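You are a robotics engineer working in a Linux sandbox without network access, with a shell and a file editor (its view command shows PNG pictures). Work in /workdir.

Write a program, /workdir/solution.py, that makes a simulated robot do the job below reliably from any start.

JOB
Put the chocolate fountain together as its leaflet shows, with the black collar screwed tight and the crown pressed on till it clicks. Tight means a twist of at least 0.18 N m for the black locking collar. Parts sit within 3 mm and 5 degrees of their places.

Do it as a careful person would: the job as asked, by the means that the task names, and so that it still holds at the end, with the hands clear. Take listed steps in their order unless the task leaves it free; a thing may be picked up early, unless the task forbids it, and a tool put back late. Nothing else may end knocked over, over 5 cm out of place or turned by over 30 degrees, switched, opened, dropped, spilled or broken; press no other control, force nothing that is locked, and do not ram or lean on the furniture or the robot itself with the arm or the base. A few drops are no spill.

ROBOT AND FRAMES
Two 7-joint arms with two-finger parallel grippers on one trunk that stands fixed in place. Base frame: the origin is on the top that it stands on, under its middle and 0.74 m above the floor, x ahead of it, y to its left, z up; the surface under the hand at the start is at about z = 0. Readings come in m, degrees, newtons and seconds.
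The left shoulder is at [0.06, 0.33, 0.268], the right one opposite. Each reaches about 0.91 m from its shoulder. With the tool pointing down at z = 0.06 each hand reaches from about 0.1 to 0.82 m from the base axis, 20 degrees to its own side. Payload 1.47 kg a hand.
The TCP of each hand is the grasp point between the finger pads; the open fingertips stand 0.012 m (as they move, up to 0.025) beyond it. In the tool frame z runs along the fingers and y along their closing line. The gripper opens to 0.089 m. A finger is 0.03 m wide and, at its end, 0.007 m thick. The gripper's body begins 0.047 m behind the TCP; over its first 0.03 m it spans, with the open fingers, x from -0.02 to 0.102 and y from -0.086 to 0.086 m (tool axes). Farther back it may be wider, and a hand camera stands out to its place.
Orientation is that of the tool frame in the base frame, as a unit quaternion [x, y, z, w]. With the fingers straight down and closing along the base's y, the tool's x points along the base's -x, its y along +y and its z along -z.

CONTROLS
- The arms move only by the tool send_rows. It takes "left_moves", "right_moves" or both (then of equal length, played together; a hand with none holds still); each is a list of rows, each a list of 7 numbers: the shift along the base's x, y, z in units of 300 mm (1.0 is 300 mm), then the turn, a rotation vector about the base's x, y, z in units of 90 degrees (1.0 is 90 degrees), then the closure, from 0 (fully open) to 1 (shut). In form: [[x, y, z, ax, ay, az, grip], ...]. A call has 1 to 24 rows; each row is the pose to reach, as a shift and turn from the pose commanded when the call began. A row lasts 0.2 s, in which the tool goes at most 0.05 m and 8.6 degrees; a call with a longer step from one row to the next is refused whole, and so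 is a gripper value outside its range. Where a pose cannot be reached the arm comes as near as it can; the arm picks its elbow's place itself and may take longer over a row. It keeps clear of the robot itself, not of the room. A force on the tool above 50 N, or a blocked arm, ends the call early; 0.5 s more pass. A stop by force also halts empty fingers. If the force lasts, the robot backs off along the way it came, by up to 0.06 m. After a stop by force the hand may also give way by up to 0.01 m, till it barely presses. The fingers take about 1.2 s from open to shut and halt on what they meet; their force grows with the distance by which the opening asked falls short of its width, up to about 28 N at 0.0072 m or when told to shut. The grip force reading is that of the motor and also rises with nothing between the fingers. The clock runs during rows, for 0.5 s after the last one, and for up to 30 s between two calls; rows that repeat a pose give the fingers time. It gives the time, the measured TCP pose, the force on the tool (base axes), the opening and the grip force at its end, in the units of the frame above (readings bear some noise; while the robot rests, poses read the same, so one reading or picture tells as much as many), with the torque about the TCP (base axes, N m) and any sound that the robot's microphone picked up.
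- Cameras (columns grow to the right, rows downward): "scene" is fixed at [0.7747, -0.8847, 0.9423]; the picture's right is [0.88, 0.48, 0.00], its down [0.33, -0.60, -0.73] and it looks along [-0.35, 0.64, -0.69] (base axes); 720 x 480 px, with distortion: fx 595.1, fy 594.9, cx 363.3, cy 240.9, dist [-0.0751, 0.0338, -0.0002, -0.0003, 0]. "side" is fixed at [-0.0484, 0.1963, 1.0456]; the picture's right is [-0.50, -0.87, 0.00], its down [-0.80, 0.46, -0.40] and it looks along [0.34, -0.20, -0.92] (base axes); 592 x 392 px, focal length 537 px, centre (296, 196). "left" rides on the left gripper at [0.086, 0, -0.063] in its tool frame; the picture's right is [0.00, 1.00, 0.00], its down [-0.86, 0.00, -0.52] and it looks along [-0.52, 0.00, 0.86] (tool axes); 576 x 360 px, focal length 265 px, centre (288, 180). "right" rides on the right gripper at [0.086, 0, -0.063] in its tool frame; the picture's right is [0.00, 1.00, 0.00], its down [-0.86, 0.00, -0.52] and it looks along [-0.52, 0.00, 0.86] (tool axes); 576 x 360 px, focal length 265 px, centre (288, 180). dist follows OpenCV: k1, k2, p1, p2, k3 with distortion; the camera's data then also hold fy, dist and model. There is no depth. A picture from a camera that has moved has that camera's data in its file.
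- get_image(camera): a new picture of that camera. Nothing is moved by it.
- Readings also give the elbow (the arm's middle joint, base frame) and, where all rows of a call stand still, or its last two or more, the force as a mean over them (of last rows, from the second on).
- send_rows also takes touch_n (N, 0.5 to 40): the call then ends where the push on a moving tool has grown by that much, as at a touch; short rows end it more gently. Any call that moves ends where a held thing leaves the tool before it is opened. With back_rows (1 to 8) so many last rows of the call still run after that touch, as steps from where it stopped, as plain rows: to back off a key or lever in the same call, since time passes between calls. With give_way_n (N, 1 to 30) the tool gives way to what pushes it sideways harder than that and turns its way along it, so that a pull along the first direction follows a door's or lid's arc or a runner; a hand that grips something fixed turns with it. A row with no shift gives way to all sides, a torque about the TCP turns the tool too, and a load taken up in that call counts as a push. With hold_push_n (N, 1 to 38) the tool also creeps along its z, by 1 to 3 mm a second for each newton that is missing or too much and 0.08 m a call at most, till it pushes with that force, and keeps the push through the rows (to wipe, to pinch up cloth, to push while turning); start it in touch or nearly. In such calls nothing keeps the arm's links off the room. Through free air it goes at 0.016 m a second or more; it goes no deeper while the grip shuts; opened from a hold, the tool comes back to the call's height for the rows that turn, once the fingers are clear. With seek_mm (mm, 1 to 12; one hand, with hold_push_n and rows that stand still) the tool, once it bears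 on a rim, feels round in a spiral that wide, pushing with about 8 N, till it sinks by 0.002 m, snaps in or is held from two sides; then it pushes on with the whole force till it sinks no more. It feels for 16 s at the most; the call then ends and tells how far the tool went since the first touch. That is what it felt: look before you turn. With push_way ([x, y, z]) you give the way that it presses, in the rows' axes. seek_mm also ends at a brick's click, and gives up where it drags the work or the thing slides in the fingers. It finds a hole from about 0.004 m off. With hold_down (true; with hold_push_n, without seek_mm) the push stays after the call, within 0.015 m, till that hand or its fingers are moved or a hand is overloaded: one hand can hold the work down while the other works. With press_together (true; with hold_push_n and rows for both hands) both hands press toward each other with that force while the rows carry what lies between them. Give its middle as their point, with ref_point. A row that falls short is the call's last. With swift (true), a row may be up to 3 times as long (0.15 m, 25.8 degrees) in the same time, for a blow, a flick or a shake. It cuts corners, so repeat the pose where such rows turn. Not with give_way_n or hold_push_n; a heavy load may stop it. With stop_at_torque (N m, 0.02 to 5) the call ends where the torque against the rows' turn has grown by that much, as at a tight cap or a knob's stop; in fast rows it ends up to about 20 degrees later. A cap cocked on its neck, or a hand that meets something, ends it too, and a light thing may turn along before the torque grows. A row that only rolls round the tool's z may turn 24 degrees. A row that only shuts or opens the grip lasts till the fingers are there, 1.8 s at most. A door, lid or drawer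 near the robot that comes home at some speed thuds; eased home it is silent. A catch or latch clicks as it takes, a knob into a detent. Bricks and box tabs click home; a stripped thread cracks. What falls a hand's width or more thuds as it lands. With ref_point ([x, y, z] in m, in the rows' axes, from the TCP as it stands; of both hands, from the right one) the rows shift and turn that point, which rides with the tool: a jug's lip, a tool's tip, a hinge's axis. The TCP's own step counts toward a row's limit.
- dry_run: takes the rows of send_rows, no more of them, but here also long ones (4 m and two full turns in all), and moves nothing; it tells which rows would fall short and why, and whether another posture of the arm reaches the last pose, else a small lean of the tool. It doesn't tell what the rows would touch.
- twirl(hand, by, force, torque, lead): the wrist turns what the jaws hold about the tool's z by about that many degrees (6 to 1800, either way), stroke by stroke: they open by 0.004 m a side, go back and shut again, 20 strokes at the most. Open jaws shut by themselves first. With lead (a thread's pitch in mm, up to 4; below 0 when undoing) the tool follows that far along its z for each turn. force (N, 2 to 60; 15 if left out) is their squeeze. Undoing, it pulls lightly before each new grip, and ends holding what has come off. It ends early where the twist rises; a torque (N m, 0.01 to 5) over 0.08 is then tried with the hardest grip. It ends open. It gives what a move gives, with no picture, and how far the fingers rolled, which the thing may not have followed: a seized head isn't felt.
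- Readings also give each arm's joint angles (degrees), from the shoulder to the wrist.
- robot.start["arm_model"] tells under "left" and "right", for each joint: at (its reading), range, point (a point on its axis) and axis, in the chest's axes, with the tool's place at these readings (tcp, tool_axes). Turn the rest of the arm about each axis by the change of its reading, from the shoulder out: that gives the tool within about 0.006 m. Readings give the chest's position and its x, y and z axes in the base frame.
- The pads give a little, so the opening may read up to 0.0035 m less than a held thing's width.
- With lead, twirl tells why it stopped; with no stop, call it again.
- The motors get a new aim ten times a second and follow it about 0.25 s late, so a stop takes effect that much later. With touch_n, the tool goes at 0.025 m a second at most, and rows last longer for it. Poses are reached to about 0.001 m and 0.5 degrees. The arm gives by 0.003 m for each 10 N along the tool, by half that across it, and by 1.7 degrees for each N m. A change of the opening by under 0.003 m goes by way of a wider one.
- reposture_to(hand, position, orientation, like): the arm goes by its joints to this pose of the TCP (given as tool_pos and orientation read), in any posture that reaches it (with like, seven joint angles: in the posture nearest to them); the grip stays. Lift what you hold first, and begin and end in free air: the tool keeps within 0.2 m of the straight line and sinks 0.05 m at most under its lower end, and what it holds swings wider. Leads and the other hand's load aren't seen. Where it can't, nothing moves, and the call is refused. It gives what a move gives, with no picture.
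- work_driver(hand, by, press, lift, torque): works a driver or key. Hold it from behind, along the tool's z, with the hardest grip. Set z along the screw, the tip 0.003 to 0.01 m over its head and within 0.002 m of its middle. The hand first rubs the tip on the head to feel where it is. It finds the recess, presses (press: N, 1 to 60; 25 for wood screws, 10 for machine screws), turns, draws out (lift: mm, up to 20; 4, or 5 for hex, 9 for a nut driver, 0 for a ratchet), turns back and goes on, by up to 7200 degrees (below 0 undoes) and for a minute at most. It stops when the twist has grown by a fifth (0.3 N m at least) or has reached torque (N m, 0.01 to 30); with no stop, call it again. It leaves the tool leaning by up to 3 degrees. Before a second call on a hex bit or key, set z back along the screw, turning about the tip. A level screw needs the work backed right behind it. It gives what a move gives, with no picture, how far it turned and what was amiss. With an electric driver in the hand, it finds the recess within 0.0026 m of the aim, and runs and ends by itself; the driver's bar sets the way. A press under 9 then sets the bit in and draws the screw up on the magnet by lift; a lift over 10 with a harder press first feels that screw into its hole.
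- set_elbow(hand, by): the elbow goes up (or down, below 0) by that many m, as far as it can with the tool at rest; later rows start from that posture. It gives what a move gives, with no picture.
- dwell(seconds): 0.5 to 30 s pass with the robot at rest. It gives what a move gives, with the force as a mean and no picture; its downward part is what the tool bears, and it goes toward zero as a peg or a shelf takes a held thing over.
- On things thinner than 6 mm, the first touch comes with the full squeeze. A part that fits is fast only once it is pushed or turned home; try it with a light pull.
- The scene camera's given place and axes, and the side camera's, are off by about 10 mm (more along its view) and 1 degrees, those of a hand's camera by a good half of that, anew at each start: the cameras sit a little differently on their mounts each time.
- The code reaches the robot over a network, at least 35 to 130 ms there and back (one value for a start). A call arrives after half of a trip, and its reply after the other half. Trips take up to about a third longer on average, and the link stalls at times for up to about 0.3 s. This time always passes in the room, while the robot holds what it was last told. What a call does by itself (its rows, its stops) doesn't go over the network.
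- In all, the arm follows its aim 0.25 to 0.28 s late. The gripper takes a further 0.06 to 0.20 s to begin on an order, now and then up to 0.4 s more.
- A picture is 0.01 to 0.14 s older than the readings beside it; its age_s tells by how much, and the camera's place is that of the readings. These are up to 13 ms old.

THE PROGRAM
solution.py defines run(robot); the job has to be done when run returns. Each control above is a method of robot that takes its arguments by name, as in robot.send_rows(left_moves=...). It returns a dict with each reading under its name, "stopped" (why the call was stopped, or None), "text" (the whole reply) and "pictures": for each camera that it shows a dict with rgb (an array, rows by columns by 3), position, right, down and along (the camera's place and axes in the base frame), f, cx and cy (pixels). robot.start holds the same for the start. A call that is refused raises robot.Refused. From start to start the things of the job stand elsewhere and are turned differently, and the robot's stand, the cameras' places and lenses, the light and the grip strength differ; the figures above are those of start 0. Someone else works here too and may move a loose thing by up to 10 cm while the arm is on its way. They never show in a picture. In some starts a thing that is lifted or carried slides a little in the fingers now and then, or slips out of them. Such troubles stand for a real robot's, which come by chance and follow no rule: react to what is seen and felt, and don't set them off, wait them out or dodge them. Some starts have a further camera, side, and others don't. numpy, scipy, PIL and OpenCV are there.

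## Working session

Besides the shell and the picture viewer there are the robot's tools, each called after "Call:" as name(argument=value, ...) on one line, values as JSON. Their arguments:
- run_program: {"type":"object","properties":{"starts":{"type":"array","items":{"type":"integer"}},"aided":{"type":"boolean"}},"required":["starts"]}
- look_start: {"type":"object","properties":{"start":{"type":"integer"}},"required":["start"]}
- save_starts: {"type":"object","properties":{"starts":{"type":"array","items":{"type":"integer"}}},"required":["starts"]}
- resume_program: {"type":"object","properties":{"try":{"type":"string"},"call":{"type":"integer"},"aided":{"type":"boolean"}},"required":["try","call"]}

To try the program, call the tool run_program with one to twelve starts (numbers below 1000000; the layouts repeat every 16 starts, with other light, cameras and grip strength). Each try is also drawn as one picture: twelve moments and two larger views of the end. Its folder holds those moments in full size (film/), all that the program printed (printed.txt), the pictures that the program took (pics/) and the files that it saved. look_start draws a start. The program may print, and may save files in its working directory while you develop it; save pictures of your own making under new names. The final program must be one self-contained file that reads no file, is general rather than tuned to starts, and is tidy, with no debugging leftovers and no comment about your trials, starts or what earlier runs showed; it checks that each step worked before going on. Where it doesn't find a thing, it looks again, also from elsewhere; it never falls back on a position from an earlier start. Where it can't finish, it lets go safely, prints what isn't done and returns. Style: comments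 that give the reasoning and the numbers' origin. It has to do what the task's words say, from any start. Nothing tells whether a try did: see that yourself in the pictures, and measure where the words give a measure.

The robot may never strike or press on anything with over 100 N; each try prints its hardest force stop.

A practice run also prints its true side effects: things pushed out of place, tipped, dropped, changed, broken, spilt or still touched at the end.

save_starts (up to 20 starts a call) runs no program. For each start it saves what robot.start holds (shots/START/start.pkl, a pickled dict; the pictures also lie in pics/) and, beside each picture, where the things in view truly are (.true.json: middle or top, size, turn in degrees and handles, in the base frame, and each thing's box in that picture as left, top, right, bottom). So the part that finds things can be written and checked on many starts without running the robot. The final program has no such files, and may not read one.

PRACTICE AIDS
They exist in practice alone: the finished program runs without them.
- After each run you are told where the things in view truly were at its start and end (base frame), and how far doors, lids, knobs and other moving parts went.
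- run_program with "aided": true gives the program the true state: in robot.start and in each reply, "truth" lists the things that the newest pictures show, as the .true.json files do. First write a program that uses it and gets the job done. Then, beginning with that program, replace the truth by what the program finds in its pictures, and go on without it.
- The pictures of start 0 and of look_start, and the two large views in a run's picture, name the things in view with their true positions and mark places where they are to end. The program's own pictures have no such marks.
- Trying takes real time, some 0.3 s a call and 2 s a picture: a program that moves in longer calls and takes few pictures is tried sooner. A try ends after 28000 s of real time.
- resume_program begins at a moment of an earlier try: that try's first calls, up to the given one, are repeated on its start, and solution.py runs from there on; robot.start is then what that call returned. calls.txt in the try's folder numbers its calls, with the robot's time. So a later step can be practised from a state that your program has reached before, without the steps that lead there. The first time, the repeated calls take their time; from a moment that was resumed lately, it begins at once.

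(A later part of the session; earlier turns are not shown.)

View /workdir/dev/v.png

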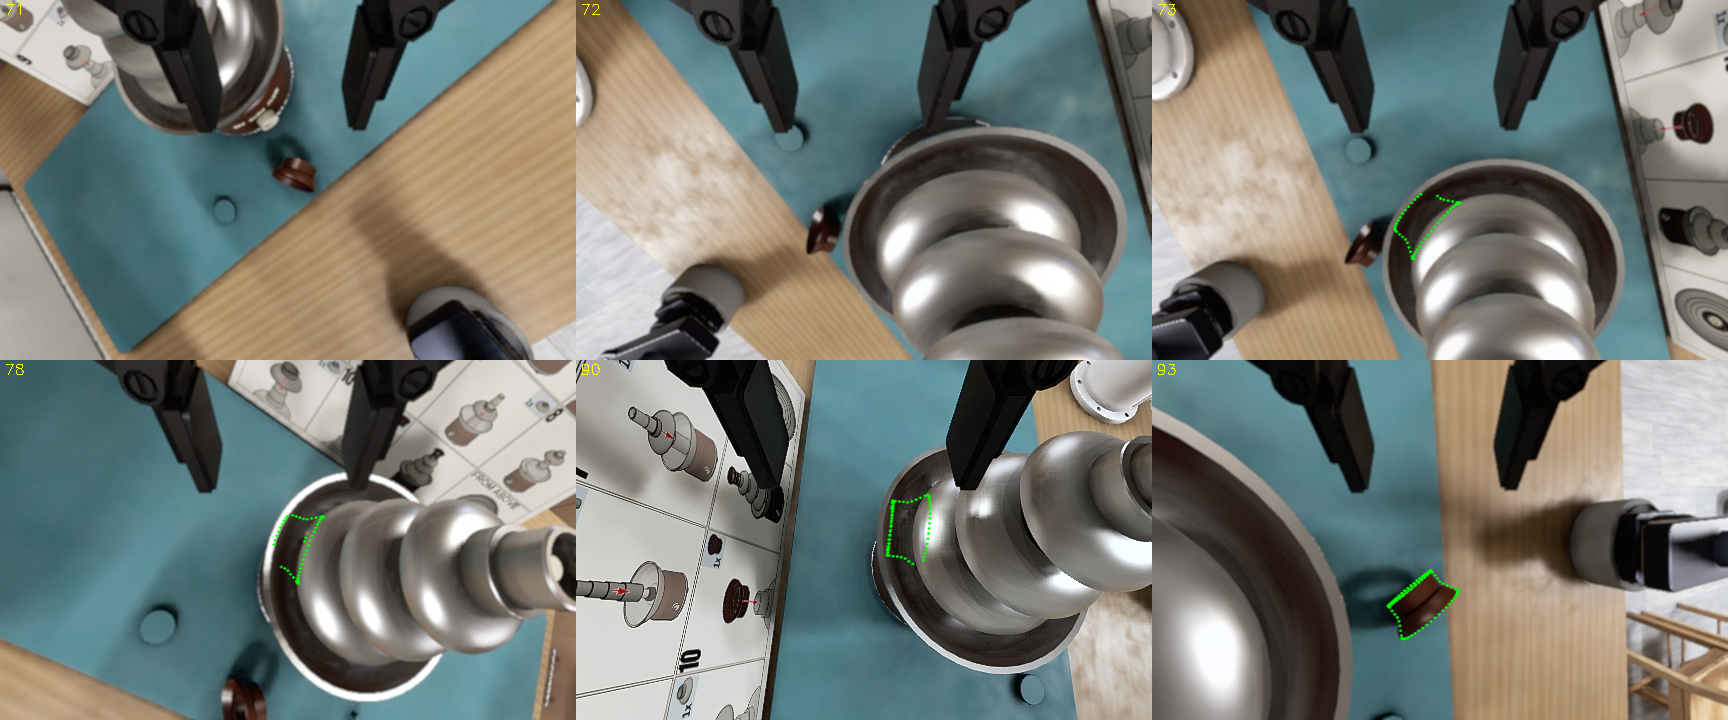

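```bash
cd /workdir; ls; ls src dev; wc -l src/*; cat dev/mk.sh; cat dev/ed.py
```

```text
dev
pics
runs
shots
solution.py
src
start0
dev:
cal0.py
cal1.py
carve.py
carve2.py
chaos.py
colours.pkl
corner.pkl
d1.py
d10.py
d2.py
d3.py
d4.py
d5.py
d6.py
d7.py
d8.py
d9.py
e1.py
e2.py
e3.py
e4.py
e5.py
ed.py
fake.py
fk0.py
hooks.py
kin.py
kin0.py
kinlib.py
lay.py
lib0.py
m0.png
m1.png
m2.png
m3.png
meas.py
mk.sh
mont.py
mounts.pkl
par.sh
plan0.py
pr.sh
r0.py
r1.py
r2.py
r3.py
r4.py
sheet.py
stunts.py
sum.py
t1.py
t10.py
t11.py
t12.py
t13.py
t14.py
t15.py
t16.py
t17.py
t18.py
t19.py
t2.py
t20.py
t21.py
t22.py
t23.py
t24.py
t25.py
t3.py
t4.py
t5.py
t6.py
t7.py
t8.py
t9.py
tints.pkl
util.py
v.png
v2.png
wall.py
x0.py
x1.py
x2.py
x3.py
x4.py
x5.py
x6.py
x7.py
x8.py
x9.py

src:
a_head.py
b_arm.py
c_shape.py
d_vision.py
e_room.py
f_moves.py
g_scout.py
h_job.py
   105 src/a_head.py
   158 src/b_arm.py
   127 src/c_shape.py
   374 src/d_vision.py
    80 src/e_room.py
   306 src/f_moves.py
   253 src/g_scout.py
   469 src/h_job.py
  1872 total
#!/bin/bash
# mk.sh letters files...
cd /workdir; L=$1; shift
(for ((i=0;i<${#L};i++)); do cat src/${L:$i:1}_*.py; done; cat "$@" </dev/null) > solution.py
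python3 -c "import solution"
def sub(f,a,b,n=1):
    f='/workdir/'+f;s=open(f).read();assert s.count(a)>=1,(f,a);open(f,'w').write(s.replace(a,b) if n==0 else s.replace(a,b,n))
def between(f,a,b,new):
    f='/workdir/'+f;s=open(f).read();i=s.index(a);j=s.index(b,i+1) if b else len(s);open(f,'w').write(s[:i]+new+s[j:])
```

```bash
cd /workdir; cat src/a_head.py src/b_arm.py src/c_shape.py
```

```text
"""Assemble the chocolate fountain as its leaflet shows.

Order: sealing ring, basin, locking collar (screwed tight), auger, tower, large, medium and small
tier, crown (pressed till it clicks). All of them are round and go down one axis with about 0.6 mm
of play, so each is handled alike: find it by its outline, grip it, measure it in the fingers,
lower it by feel, and look that it sits. Lengths are in m and angles in degrees unless noted.
"""
import collections
import contextlib
import functools
import itertools
import time

import cv2
import numpy as np
from scipy import ndimage
from scipy.spatial import distance_matrix
from scipy.spatial.transform import Rotation

UP = np.array([0.0, 0.0, 1.0])
HANDS = ("right", "left")
OTHER = {"right": "left", "left": "right"}


class Trouble(Exception):
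    """A step did not go as planned."""


class Blocked(Trouble):
    """A move was not made: no free way was found, or the robot refused it."""


# ---------------------------------------------------------------------------------- geometry

def unit(v):
    return np.asarray(v, float) / np.linalg.norm(v, axis=-1, keepdims=True)


def turn(vector):
    """Rotation matrix of a rotation vector given in radians."""
    return Rotation.from_rotvec(vector).as_matrix()


def rot_z(angle):
    c, s = np.cos(np.radians(angle)), np.sin(np.radians(angle))
    o = np.zeros_like(c)
    return np.stack([c, -s, o, s, c, o, o, o, o + 1], -1).reshape(np.shape(angle) + (3, 3))


def rot_y(angle):
    c, s = np.cos(np.radians(angle)), np.sin(np.radians(angle))
    o = np.zeros_like(c)
    return np.stack([c, o, s, o, o + 1, o, -s, o, c], -1).reshape(np.shape(angle) + (3, 3))


def angle_between(a, b):
    return np.degrees(np.arctan2(np.linalg.norm(np.cross(a, b)), np.dot(a, b)))


def swing(a, b):
    """The smallest rotation that takes direction a to direction b."""
    normal = np.cross(a, b)
    if np.linalg.norm(normal) < 1e-9:
        normal = np.cross(a, [0.6, 0.8, 0.0])
    return turn(unit(normal) * np.radians(angle_between(a, b)))


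class Pose:
    """A place p and axes R (as columns). A part's pose has p at its foot and z along its axis."""

    def __init__(self, p=(0, 0, 0), R=np.eye(3)):
        self.p, self.R = np.array(p, float), np.array(R, float)

    def __mul__(self, other):
        return Pose(self.p + self.R @ other.p, self.R @ other.R)

    def inverse(self):
        return Pose(-self.p @ self.R, self.R.T)

    def to_world(self, points):
        return np.asarray(points) @ self.R.T + self.p

    def to_local(self, points):
        return (np.asarray(points) - self.p) @ self.R

    def moved(self, shift):
        return Pose(self.p + shift, self.R)

    def turned(self, rotation, about):
        return Pose(about + rotation @ (self.p - about), rotation @ self.R)

    @property
    def axis(self):
        return self.R[:, 2]


def around(part, tool):
    """A tool pose given in a round part's frame, turned about its axis in steps of 15 degrees."""
    return [part * Pose(R=rot_z(float(way))) * tool for way in range(0, 360, 15)]


def tool_axes(heading, lean=0.0):
    """Fingers down with the camera looking toward heading; lean swings the fingers that way too."""
    return rot_z(heading) @ rot_y(180.0 - lean)


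# ------------------------------------------------------------------------------------- the arms
# The right arm as robot.start["arm_model"] gives it, turned back to all joints at zero: its axes
# run z, y, z, y, z, y, z. The left arm is its mirror image.

SHOULDER = np.array([0.06, -0.33, 0.268])
UPPER_ARM = np.array([0.0525, 0.0, 0.293])
FOREARM = np.array([-0.0775, 0.0, 0.3425])
WRIST = np.array([-0.076, 0.0, 0.2468])
MIRROR = {"right": np.array([1.0, 1.0, 1.0]), "left": np.array([1.0, -1.0, 1.0])}
TOOL_AT_ZERO = np.diag([-1.0, -1.0, 1.0])
# Plans keep to elbow-up postures well inside the joints' ranges. There the arm cannot meet itself,
# so the robot has no reason to swap a planned posture for another one far away.
JOINT_LOW = np.array([-70.0, -70, -100, 30, -125, -70, -167])
JOINT_HIGH = np.array([150.0, 95, 100, 158, 125, 150, 167])

# The links' shells as capsules (from, to, radius; mm in each link's frame), as pictures show them.
LINK_SHELLS = (
    [((0, 0, 0), (0, 30, 0), 50)],
    [((0, 85, 0), (0, 80, 130), 46), ((0, 40, 140), (0, 0, 150), 47), ((0, 0, 190), (0, 0, 190), 47)],
    [((15, 0, 230), (52, 15, 293), 48), ((52, -20, 293), (52, -20, 293), 47)],
    [((0, -78, 0), (-77, -75, 107), 45), ((-77, -35, 112), (-77, 0, 117), 45),
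     ((-77, 0, 150), (-77, 0, 177), 44)],
    [((0, 0, -130), (0, -10, -115), 44), ((0, -45, -85), (0, -62, -35), 33), ((0, -55, 0), (0, -20, 0), 42)],
    [((0, 10, 0), (-76, 0, 0), 48), ((-76, 0, 35), (-76, 0, 90), 48)],
)
# The gripper's body, the box on its back, and the camera on its stalk (mm, tool frame).
HAND_SHELLS = [((0, -28, -69), (0, 28, -69), 26), ((0, -22, -95), (0, 22, -95), 33),
               ((0, -10, -130), (0, 10, -130), 41), ((-45, 0, -92), (-45, 0, -108), 21),
               ((45, 0, -117), (80, 0, -92), 9), ((94, 0, -83), (94, 0, -83), 21)]
FULL_GAP = 0.089
CAMERA_MOUNT = Pose((0.086, 0.0, -0.063), rot_y(-31.15) @ rot_z(90.0))


def balls(capsules):
    """Rows (x, y, z, radius) in m of balls strung along capsules given in mm."""
    rows = [[*centre, radius] for a, b, radius in capsules
            for centre in np.linspace(a, b, int(np.ceil(np.linalg.norm(np.subtract(a, b)) / radius)) + 1)]
    return np.array(rows) / 1000


LINK_BALLS = [balls(shells) for shells in LINK_SHELLS]
LINK_OF_BALL = np.concatenate([[i] * len(b) for i, b in enumerate(LINK_BALLS)])
LINK_RADII = np.concatenate(LINK_BALLS)[:, 3]


def fingertip(gap):
    """How far the fingertips stand beyond the TCP: they swing on links of 55 mm, 12 mm when open."""
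    sideways = 0.0355 - (FULL_GAP - gap) / 2
    return 0.012 + np.sqrt(0.055 ** 2 - sideways ** 2) - 0.042


@functools.lru_cache(maxsize=64)
def hand_balls(gap):
    """The gripper as balls in the tool frame, with the fingers this far apart."""
    tip, inner = 1000 * fingertip(gap), 500 * gap
    knuckle = (52 + 0.38 * 1000 * gap - 5, -38 - 0.3 * 1000 * gap)
    capsules = list(HAND_SHELLS)
    for side in (1, -1):
        for back, thick in ((3.5, 3.5), (9, 3.5), (17, 6), (27, 6), (37, 6)):
            y, x = side * (inner + thick), 16 - thick
            capsules.append(((-x, y, tip - back), (x, y, tip - back), thick))
        capsules.append(((0, side * (inner + 12), tip - 48), (0, side * knuckle[0], knuckle[1]), 12))
    return balls(capsules)


def link_frames(q):
    """Axes and origins of the right arm's seven links for joint angles q (any leading shape)."""
    q = np.asarray(q, float)
    axes = [rot_z(q[..., 0])]
    for j in range(1, 7):
        axes.append(axes[-1] @ (rot_y if j % 2 else rot_z)(q[..., j]))
    shoulder = np.broadcast_to(SHOULDER, q.shape[:-1] + (3,))
    elbow = shoulder + axes[2] @ UPPER_ARM
    wrist = elbow + axes[3] @ FOREARM
    return axes, [shoulder, shoulder, shoulder, elbow, wrist, wrist, wrist + axes[5] @ WRIST]


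def mirrored(hand, p, R):
    m = MIRROR[hand]
    return p * m, R * m * m[:, None]


def forward(hand, q):
    """Place and axes of the tool."""
    axes, origins = link_frames(q)
    return mirrored(hand, origins[6], axes[6] @ TOOL_AT_ZERO)


def arm_centres(hand, q):
    axes, origins = link_frames(q)
    return np.concatenate([origins[i][..., None, :] + b[:, :3] @ np.swapaxes(axes[i], -1, -2)
                           for i, b in enumerate(LINK_BALLS)], -2) * MIRROR[hand]


def joint_distance(a, b):
    """How far apart postures are, in degrees; the wrist's joints swing less and so count less."""
    return np.linalg.norm((a - b) * [1, 1, 1, 1, 0.7, 0.7, 0.4], axis=-1)


def postures(hand, tools):
    """Joint angles that put the tool at these poses, and which pose each set belongs to.

    There is a set for every 4 degrees of the last joint. That joint fixes the wrist point, whose
    distance from the shoulder fixes the elbow, and the forearm must stand square to the wrist's hinge.
    """
    which, q7 = (v.ravel() for v in np.meshgrid(np.arange(len(tools)), np.arange(-164.0, 165.0, 4.0)))
    p, R = mirrored(hand, np.array([t.p for t in tools])[which], np.array([t.R for t in tools])[which])
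    R6 = R @ TOOL_AT_ZERO @ rot_z(-q7)
    reach, hinge = p - R6 @ WRIST - SHOULDER, R6[:, :, 1]
    a, b = np.linalg.norm(UPPER_ARM), np.linalg.norm(FOREARM)
    found = []
    with np.errstate(invalid="ignore", divide="ignore"):
        bend = np.arccos(((reach ** 2).sum(1) - a * a - b * b) / (2 * a * b))
        q4 = np.degrees(bend + np.arctan2(UPPER_ARM[0], UPPER_ARM[2]) - np.arctan2(FOREARM[0], FOREARM[2]))
        in_forearm = rot_y(-q4) @ UPPER_ARM + FOREARM
        flat = reach - (reach * hinge).sum(1, keepdims=True) * hinge
        cosine = in_forearm[:, 2:] / np.linalg.norm(flat, axis=1, keepdims=True)
        for elbow_side in (1, -1):
            z = cosine * unit(flat) + elbow_side * np.sqrt(1 - cosine ** 2) * np.cross(hinge, unit(flat))
            x = (reach - in_forearm[:, 2:] * z) / in_forearm[:, :1]
            R4 = np.stack([x, np.cross(z, x), z], -1)
            R3, rest = R4 @ rot_y(-q4), np.swapaxes(R4, 1, 2) @ R6
            for s in (1, -1):
                q1, q2, q3, q5, q6 = np.degrees([
                    np.arctan2(s * R3[:, 1, 2], s * R3[:, 0, 2]), s * np.arccos(R3[:, 2, 2]),
                    np.arctan2(s * R3[:, 2, 1], -s * R3[:, 2, 0]),
                    np.arctan2(-rest[:, 0, 1], rest[:, 1, 1]), np.arctan2(-rest[:, 2, 0], rest[:, 2, 2])])
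                found.append(np.stack([q1, q2, q3, q4, q5, q6, q7], 1))
        found = np.concatenate(found)
        within = ((found > JOINT_LOW) & (found < JOINT_HIGH)).all(1)
    return found[within], np.tile(which, 4)[within]


def follow(hand, q, tool):
    """The postures on a straight way to this pose with the least joint motion, as rows are played.

    None if the way leaves the joints' ranges or crosses a singular posture.
    """
    p, R = mirrored(hand, tool.p, tool.R)
    p0, R0 = forward("right", q)
    twist = Rotation.from_matrix(R @ R0.T).as_rotvec()
    steps = int(max(np.linalg.norm(p - p0) / 0.012, np.linalg.norm(twist) / 0.08)) + 1
    way = [np.array(q, float)]
    for share in np.arange(1, steps + 1) / steps:
        q, aim = way[-1], turn(twist * share) @ R0
        for _ in range(2):
            axes, origins = link_frames(q)
            hinges = np.array([axes[j][:, 1 if j % 2 else 2] for j in range(7)])
            jacobian = np.hstack([np.cross(hinges, origins[6] - np.array(origins)), hinges]).T
            miss = np.r_[p0 + (p - p0) * share - origins[6],
                         Rotation.from_matrix(aim @ (axes[6] @ TOOL_AT_ZERO).T).as_rotvec()]
            q = q + np.degrees(np.linalg.pinv(jacobian) @ miss)
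        if np.abs(q - way[-1]).max() > 14 or (q < JOINT_LOW - 5).any() or (q > JOINT_HIGH + 3).any():
            return None
        way.append(q)
    return np.array(way)


# ------------------------------------------------------------------------------------ the parts

class Shape:
    """A round part, given by its section: corners (radius, height, trust) in mm, anticlockwise.

    Trust is how sharply the edge at that corner, and the flank after it, show in pictures.
    """
    CELL, PAD = 0.00025, 0.02

    def __init__(self, colour, corners):
        corners = np.array(corners, float)
        self.colour, self.section, self.trust = colour, corners[:, :2] / 1000, corners[:, 2]
        self.radius, self.height = self.section.max(0)
        self.flanks = np.roll(self.section, -1, 0) - self.section
        self.normals = unit(self.flanks[:, ::-1] * [1, -1])
        size = np.int32((np.array([self.height + self.PAD, self.radius]) + self.PAD) / self.CELL)
        solid = cv2.fillPoly(np.zeros(size, np.uint8),
                             [np.int32(np.round((self.section + [0, self.PAD]) / self.CELL))], 1)
        self.depth = (ndimage.distance_transform_edt(solid == 0)
                      - ndimage.distance_transform_edt(solid)) * self.CELL
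        self.middle = UP * self.height / 2
        self.cover, self.body = self.balls(), self.inner_points(60)

    def distance(self, points):
        """Signed distance from the part's surface, for points in its frame."""
        r = np.hypot(points[..., 0], points[..., 1]) / self.CELL
        z = (points[..., 2] + self.PAD) / self.CELL
        column, row = np.minimum(r, self.depth.shape[1] - 1), np.clip(z, 0, self.depth.shape[0] - 1)
        near = self.depth[np.int32(row + 0.49), np.int32(column + 0.49)]
        beyond = np.hypot(r - column, z - row) * self.CELL
        return np.where(beyond > 0, np.hypot(beyond + self.PAD, np.sqrt(np.abs(near ** 2 - self.PAD ** 2))), near)

    def hides(self, points, eye):
        """Which points (in the part's frame) its body hides from the eye."""
        ways = unit(eye - points)
        nearest = ((self.middle - points) * ways).sum(1)
        span = np.hypot(self.radius, self.height / 2)
        hidden = np.linalg.norm(points + nearest[:, None] * ways - self.middle, axis=1) < span
        first = np.maximum(nearest[hidden] - span, 0.001)
        last = np.clip(nearest[hidden] + span, first, np.linalg.norm(eye - points[hidden], axis=1))
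        along = np.linspace(first, last, int(span / 0.001) + 10, axis=1)[..., None]
        hidden[hidden] = self.distance(points[hidden, None] + along * ways[hidden, None]).min(1) < -0.0006
        return hidden

    def edges(self, eye, spacing):
        """Points, tangents and trust of the sharp rims and the outline that the eye sees."""
        found = []
        bearing, away = np.arctan2(eye[1], eye[0]), np.hypot(eye[0], eye[1]) + 1e-9
        for i in np.flatnonzero(self.trust):
            (r, z), before, normal, flank = self.section[i], self.normals[i - 1], self.normals[i], self.flanks[i]
            if r > 0 and before[0] * normal[1] - before[1] * normal[0] > 0:
                phi = np.linspace(0, 2 * np.pi, int(2 * np.pi * r / spacing) + 6, endpoint=False)
                sight = np.stack([away * np.cos(phi - bearing) - r, np.full_like(phi, eye[2] - z)], 1)
                facing = (sight @ before > 0).astype(int) + (sight @ normal > 0)
                phi = phi[(facing == 1) | ((facing == 2) & (before @ normal < 0.5))]
                c, s = np.cos(phi), np.sin(phi)
                found.append(np.stack([r * c, r * s, z + 0 * c, -s, c, 0 * c, i + 0 * c], 1))
            grazing = normal[0] * r - normal[1] * (eye[2] - z)
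            if r > 0 and normal[0] > 0 and abs(grazing) < normal[0] * away:
                count = int(np.linalg.norm(flank) / spacing) + 1
                rz = self.section[i] + (np.arange(count)[:, None] + 0.5) / count * flank
                for phi in bearing + np.array([1, -1]) * np.arccos(grazing / (normal[0] * away)):
                    spread = np.array([[np.cos(phi), np.sin(phi), 0], UP])
                    found.append(np.hstack([rz @ spread, np.tile([*unit(flank) @ spread, i], (count, 1))]))
        found = np.concatenate(found)
        found = found[~self.hides(found[:, :3], eye)]
        return found[:, :3], found[:, 3:6], self.trust[found[:, 6].astype(int)]

    def balls(self):
        """Balls (x, y, z, radius) that cover the part, to carry it clear of other things."""
        rows = []
        for (r, z), flank in zip(self.section, self.flanks):
            for share in np.arange(0, 1, 0.02 / np.linalg.norm(flank)):
                r1, z1 = np.array([r, z]) + share * flank
                phi = np.linspace(0, 2 * np.pi, int(r1 / 0.004) + 1, endpoint=False)
                rows += [(r1 * np.cos(a), r1 * np.sin(a), z1, 0.003) for a in phi]
        rows = np.array(rows)
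        return rows[np.unique(np.round(rows[:, :3] / 0.018), axis=0, return_index=True)[1]]

    def inner_points(self, count):
        """Points spread evenly through the part's material: from any side they show its colour."""
        row, column = np.nonzero(self.depth < -0.0008)
        share = np.cumsum(column + 1.0) / np.sum(column + 1.0)
        chosen = np.searchsorted(share, (np.arange(count) + 0.5) / count)
        r, phi = column[chosen] * self.CELL, 2.4 * np.arange(count)  # 2.4 radians: the golden angle
        return np.stack([r * np.cos(phi), r * np.sin(phi), row[chosen] * self.CELL - self.PAD], 1)

    def resting(self, tilt, heading):
        """Its pose when it rests on z = 0, tilted toward this heading, with its middle over the origin."""
        R = rot_z(float(heading)) @ rot_y(float(tilt))
        lowest = (self.section[:, 1] * R[2, 2] - self.section[:, 0] * abs(R[2, 0])).min()
        return Pose(-(R @ self.middle) * [1, 1, 0] - UP * lowest, R)


def tier(skirt, bore, height):
    """A dome with a neck of 12 mm on top, whose wall is 3.9 mm thick."""
    neck, rise = bore + 3.9, height - 12
    dome = [(neck + (skirt - neck) * r, rise * z) for r, z in ((1, 0), (0.93, 0.32), (0.71, 0.66), (0.35, 0.92))]
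    return Shape("steel", [(*corner, 0.3) for corner in dome]
                 + [(neck, rise, 0.5), (neck, height, 0.7), (bore, height, 1), (bore, rise - 2, 0)]
                 + [(r - 2.5, max(z - 2, 0), 0) for r, z in dome[::-1]])


# The sections were measured in close pictures of the parts, to about 0.3 mm.
SHAPES = {
    "base": Shape("brown", [(0, 4, 0), (70, 4, 0), (70, 9, 0.3), (70, 58, 0.5), (68.3, 64, 0.5), (62, 68, 0.5),
                            (30, 75, 0.2), (11.1, 75, 1), (11.1, 98, 0.5), (9.5, 99, 0), (3.7, 99, 1),
                            (3.7, 119, 0.5), (0, 119, 0)]),
    "ring": Shape("red", [(11.7, 0, 0.5), (20.9, 0, 1), (20.9, 6, 1), (11.7, 6, 0.5)]),
    "basin": Shape("steel", [(11.6, 0, 0.3), (55, 0, 0), (72, 9, 0), (82, 22, 0), (85, 30, 0), (88.1, 31, 0.7),
                             (88.1, 32.6, 1), (83.6, 32.6, 0.5), (79, 23, 0), (69, 11, 0), (53, 3, 0), (11.6, 3, 1)]),
    "collar": Shape("black", [(11.5, 0, 0.3), (17.6, 0, 1), (17.6, 15, 1), (11.5, 15, 0.5)]),
    "auger": Shape("cream", [(0, 0, 0), (12, 0, 1), (12, 21, 0.7), (4.8, 21, 0.7), (4.8, 128, 1), (0, 128, 0)]),
    "tower": Shape("steel", [(19, 0, 0.7), (23.5, 0, 1), (23.5, 44, 0.5), (20.8, 44, 1), (20.8, 83, 0.5),
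                             (18.2, 83, 1), (18.2, 119, 0.5), (15.6, 119, 1), (15.6, 150, 1), (13, 150, 1),
                             (13, 22, 0), (19, 18, 0)]),
    "large tier": tier(63, 21.4, 31),
    "medium tier": tier(51.5, 18.8, 30),
    "small tier": tier(39.5, 16.3, 28),
    "crown": Shape("dark", [(16.3, 0, 0.3), (20.3, 0, 0.7), (20.3, 12, 0.7), (26.9, 24, 1), (24.5, 24, 0),
                            (20.5, 15, 0), (16.3, 15, 0.3)]),
}
# What the arms keep clear of: the auger with its flights, and the base with its knob on any side.
BULKS = dict(SHAPES, auger=Shape("cream", [(0, 0, 0), (12, 0, 0), (12, 128, 0), (0, 128, 0)]),
             base=Shape("brown", [(0, 0, 0), (82, 0, 0), (82, 48, 0), (70, 50, 0), (68, 64, 0), (30, 74.5, 0),
                                  (11, 74.5, 0), (11, 99, 0), (4, 99, 0), (4, 119, 0), (0, 119, 0)]))
```

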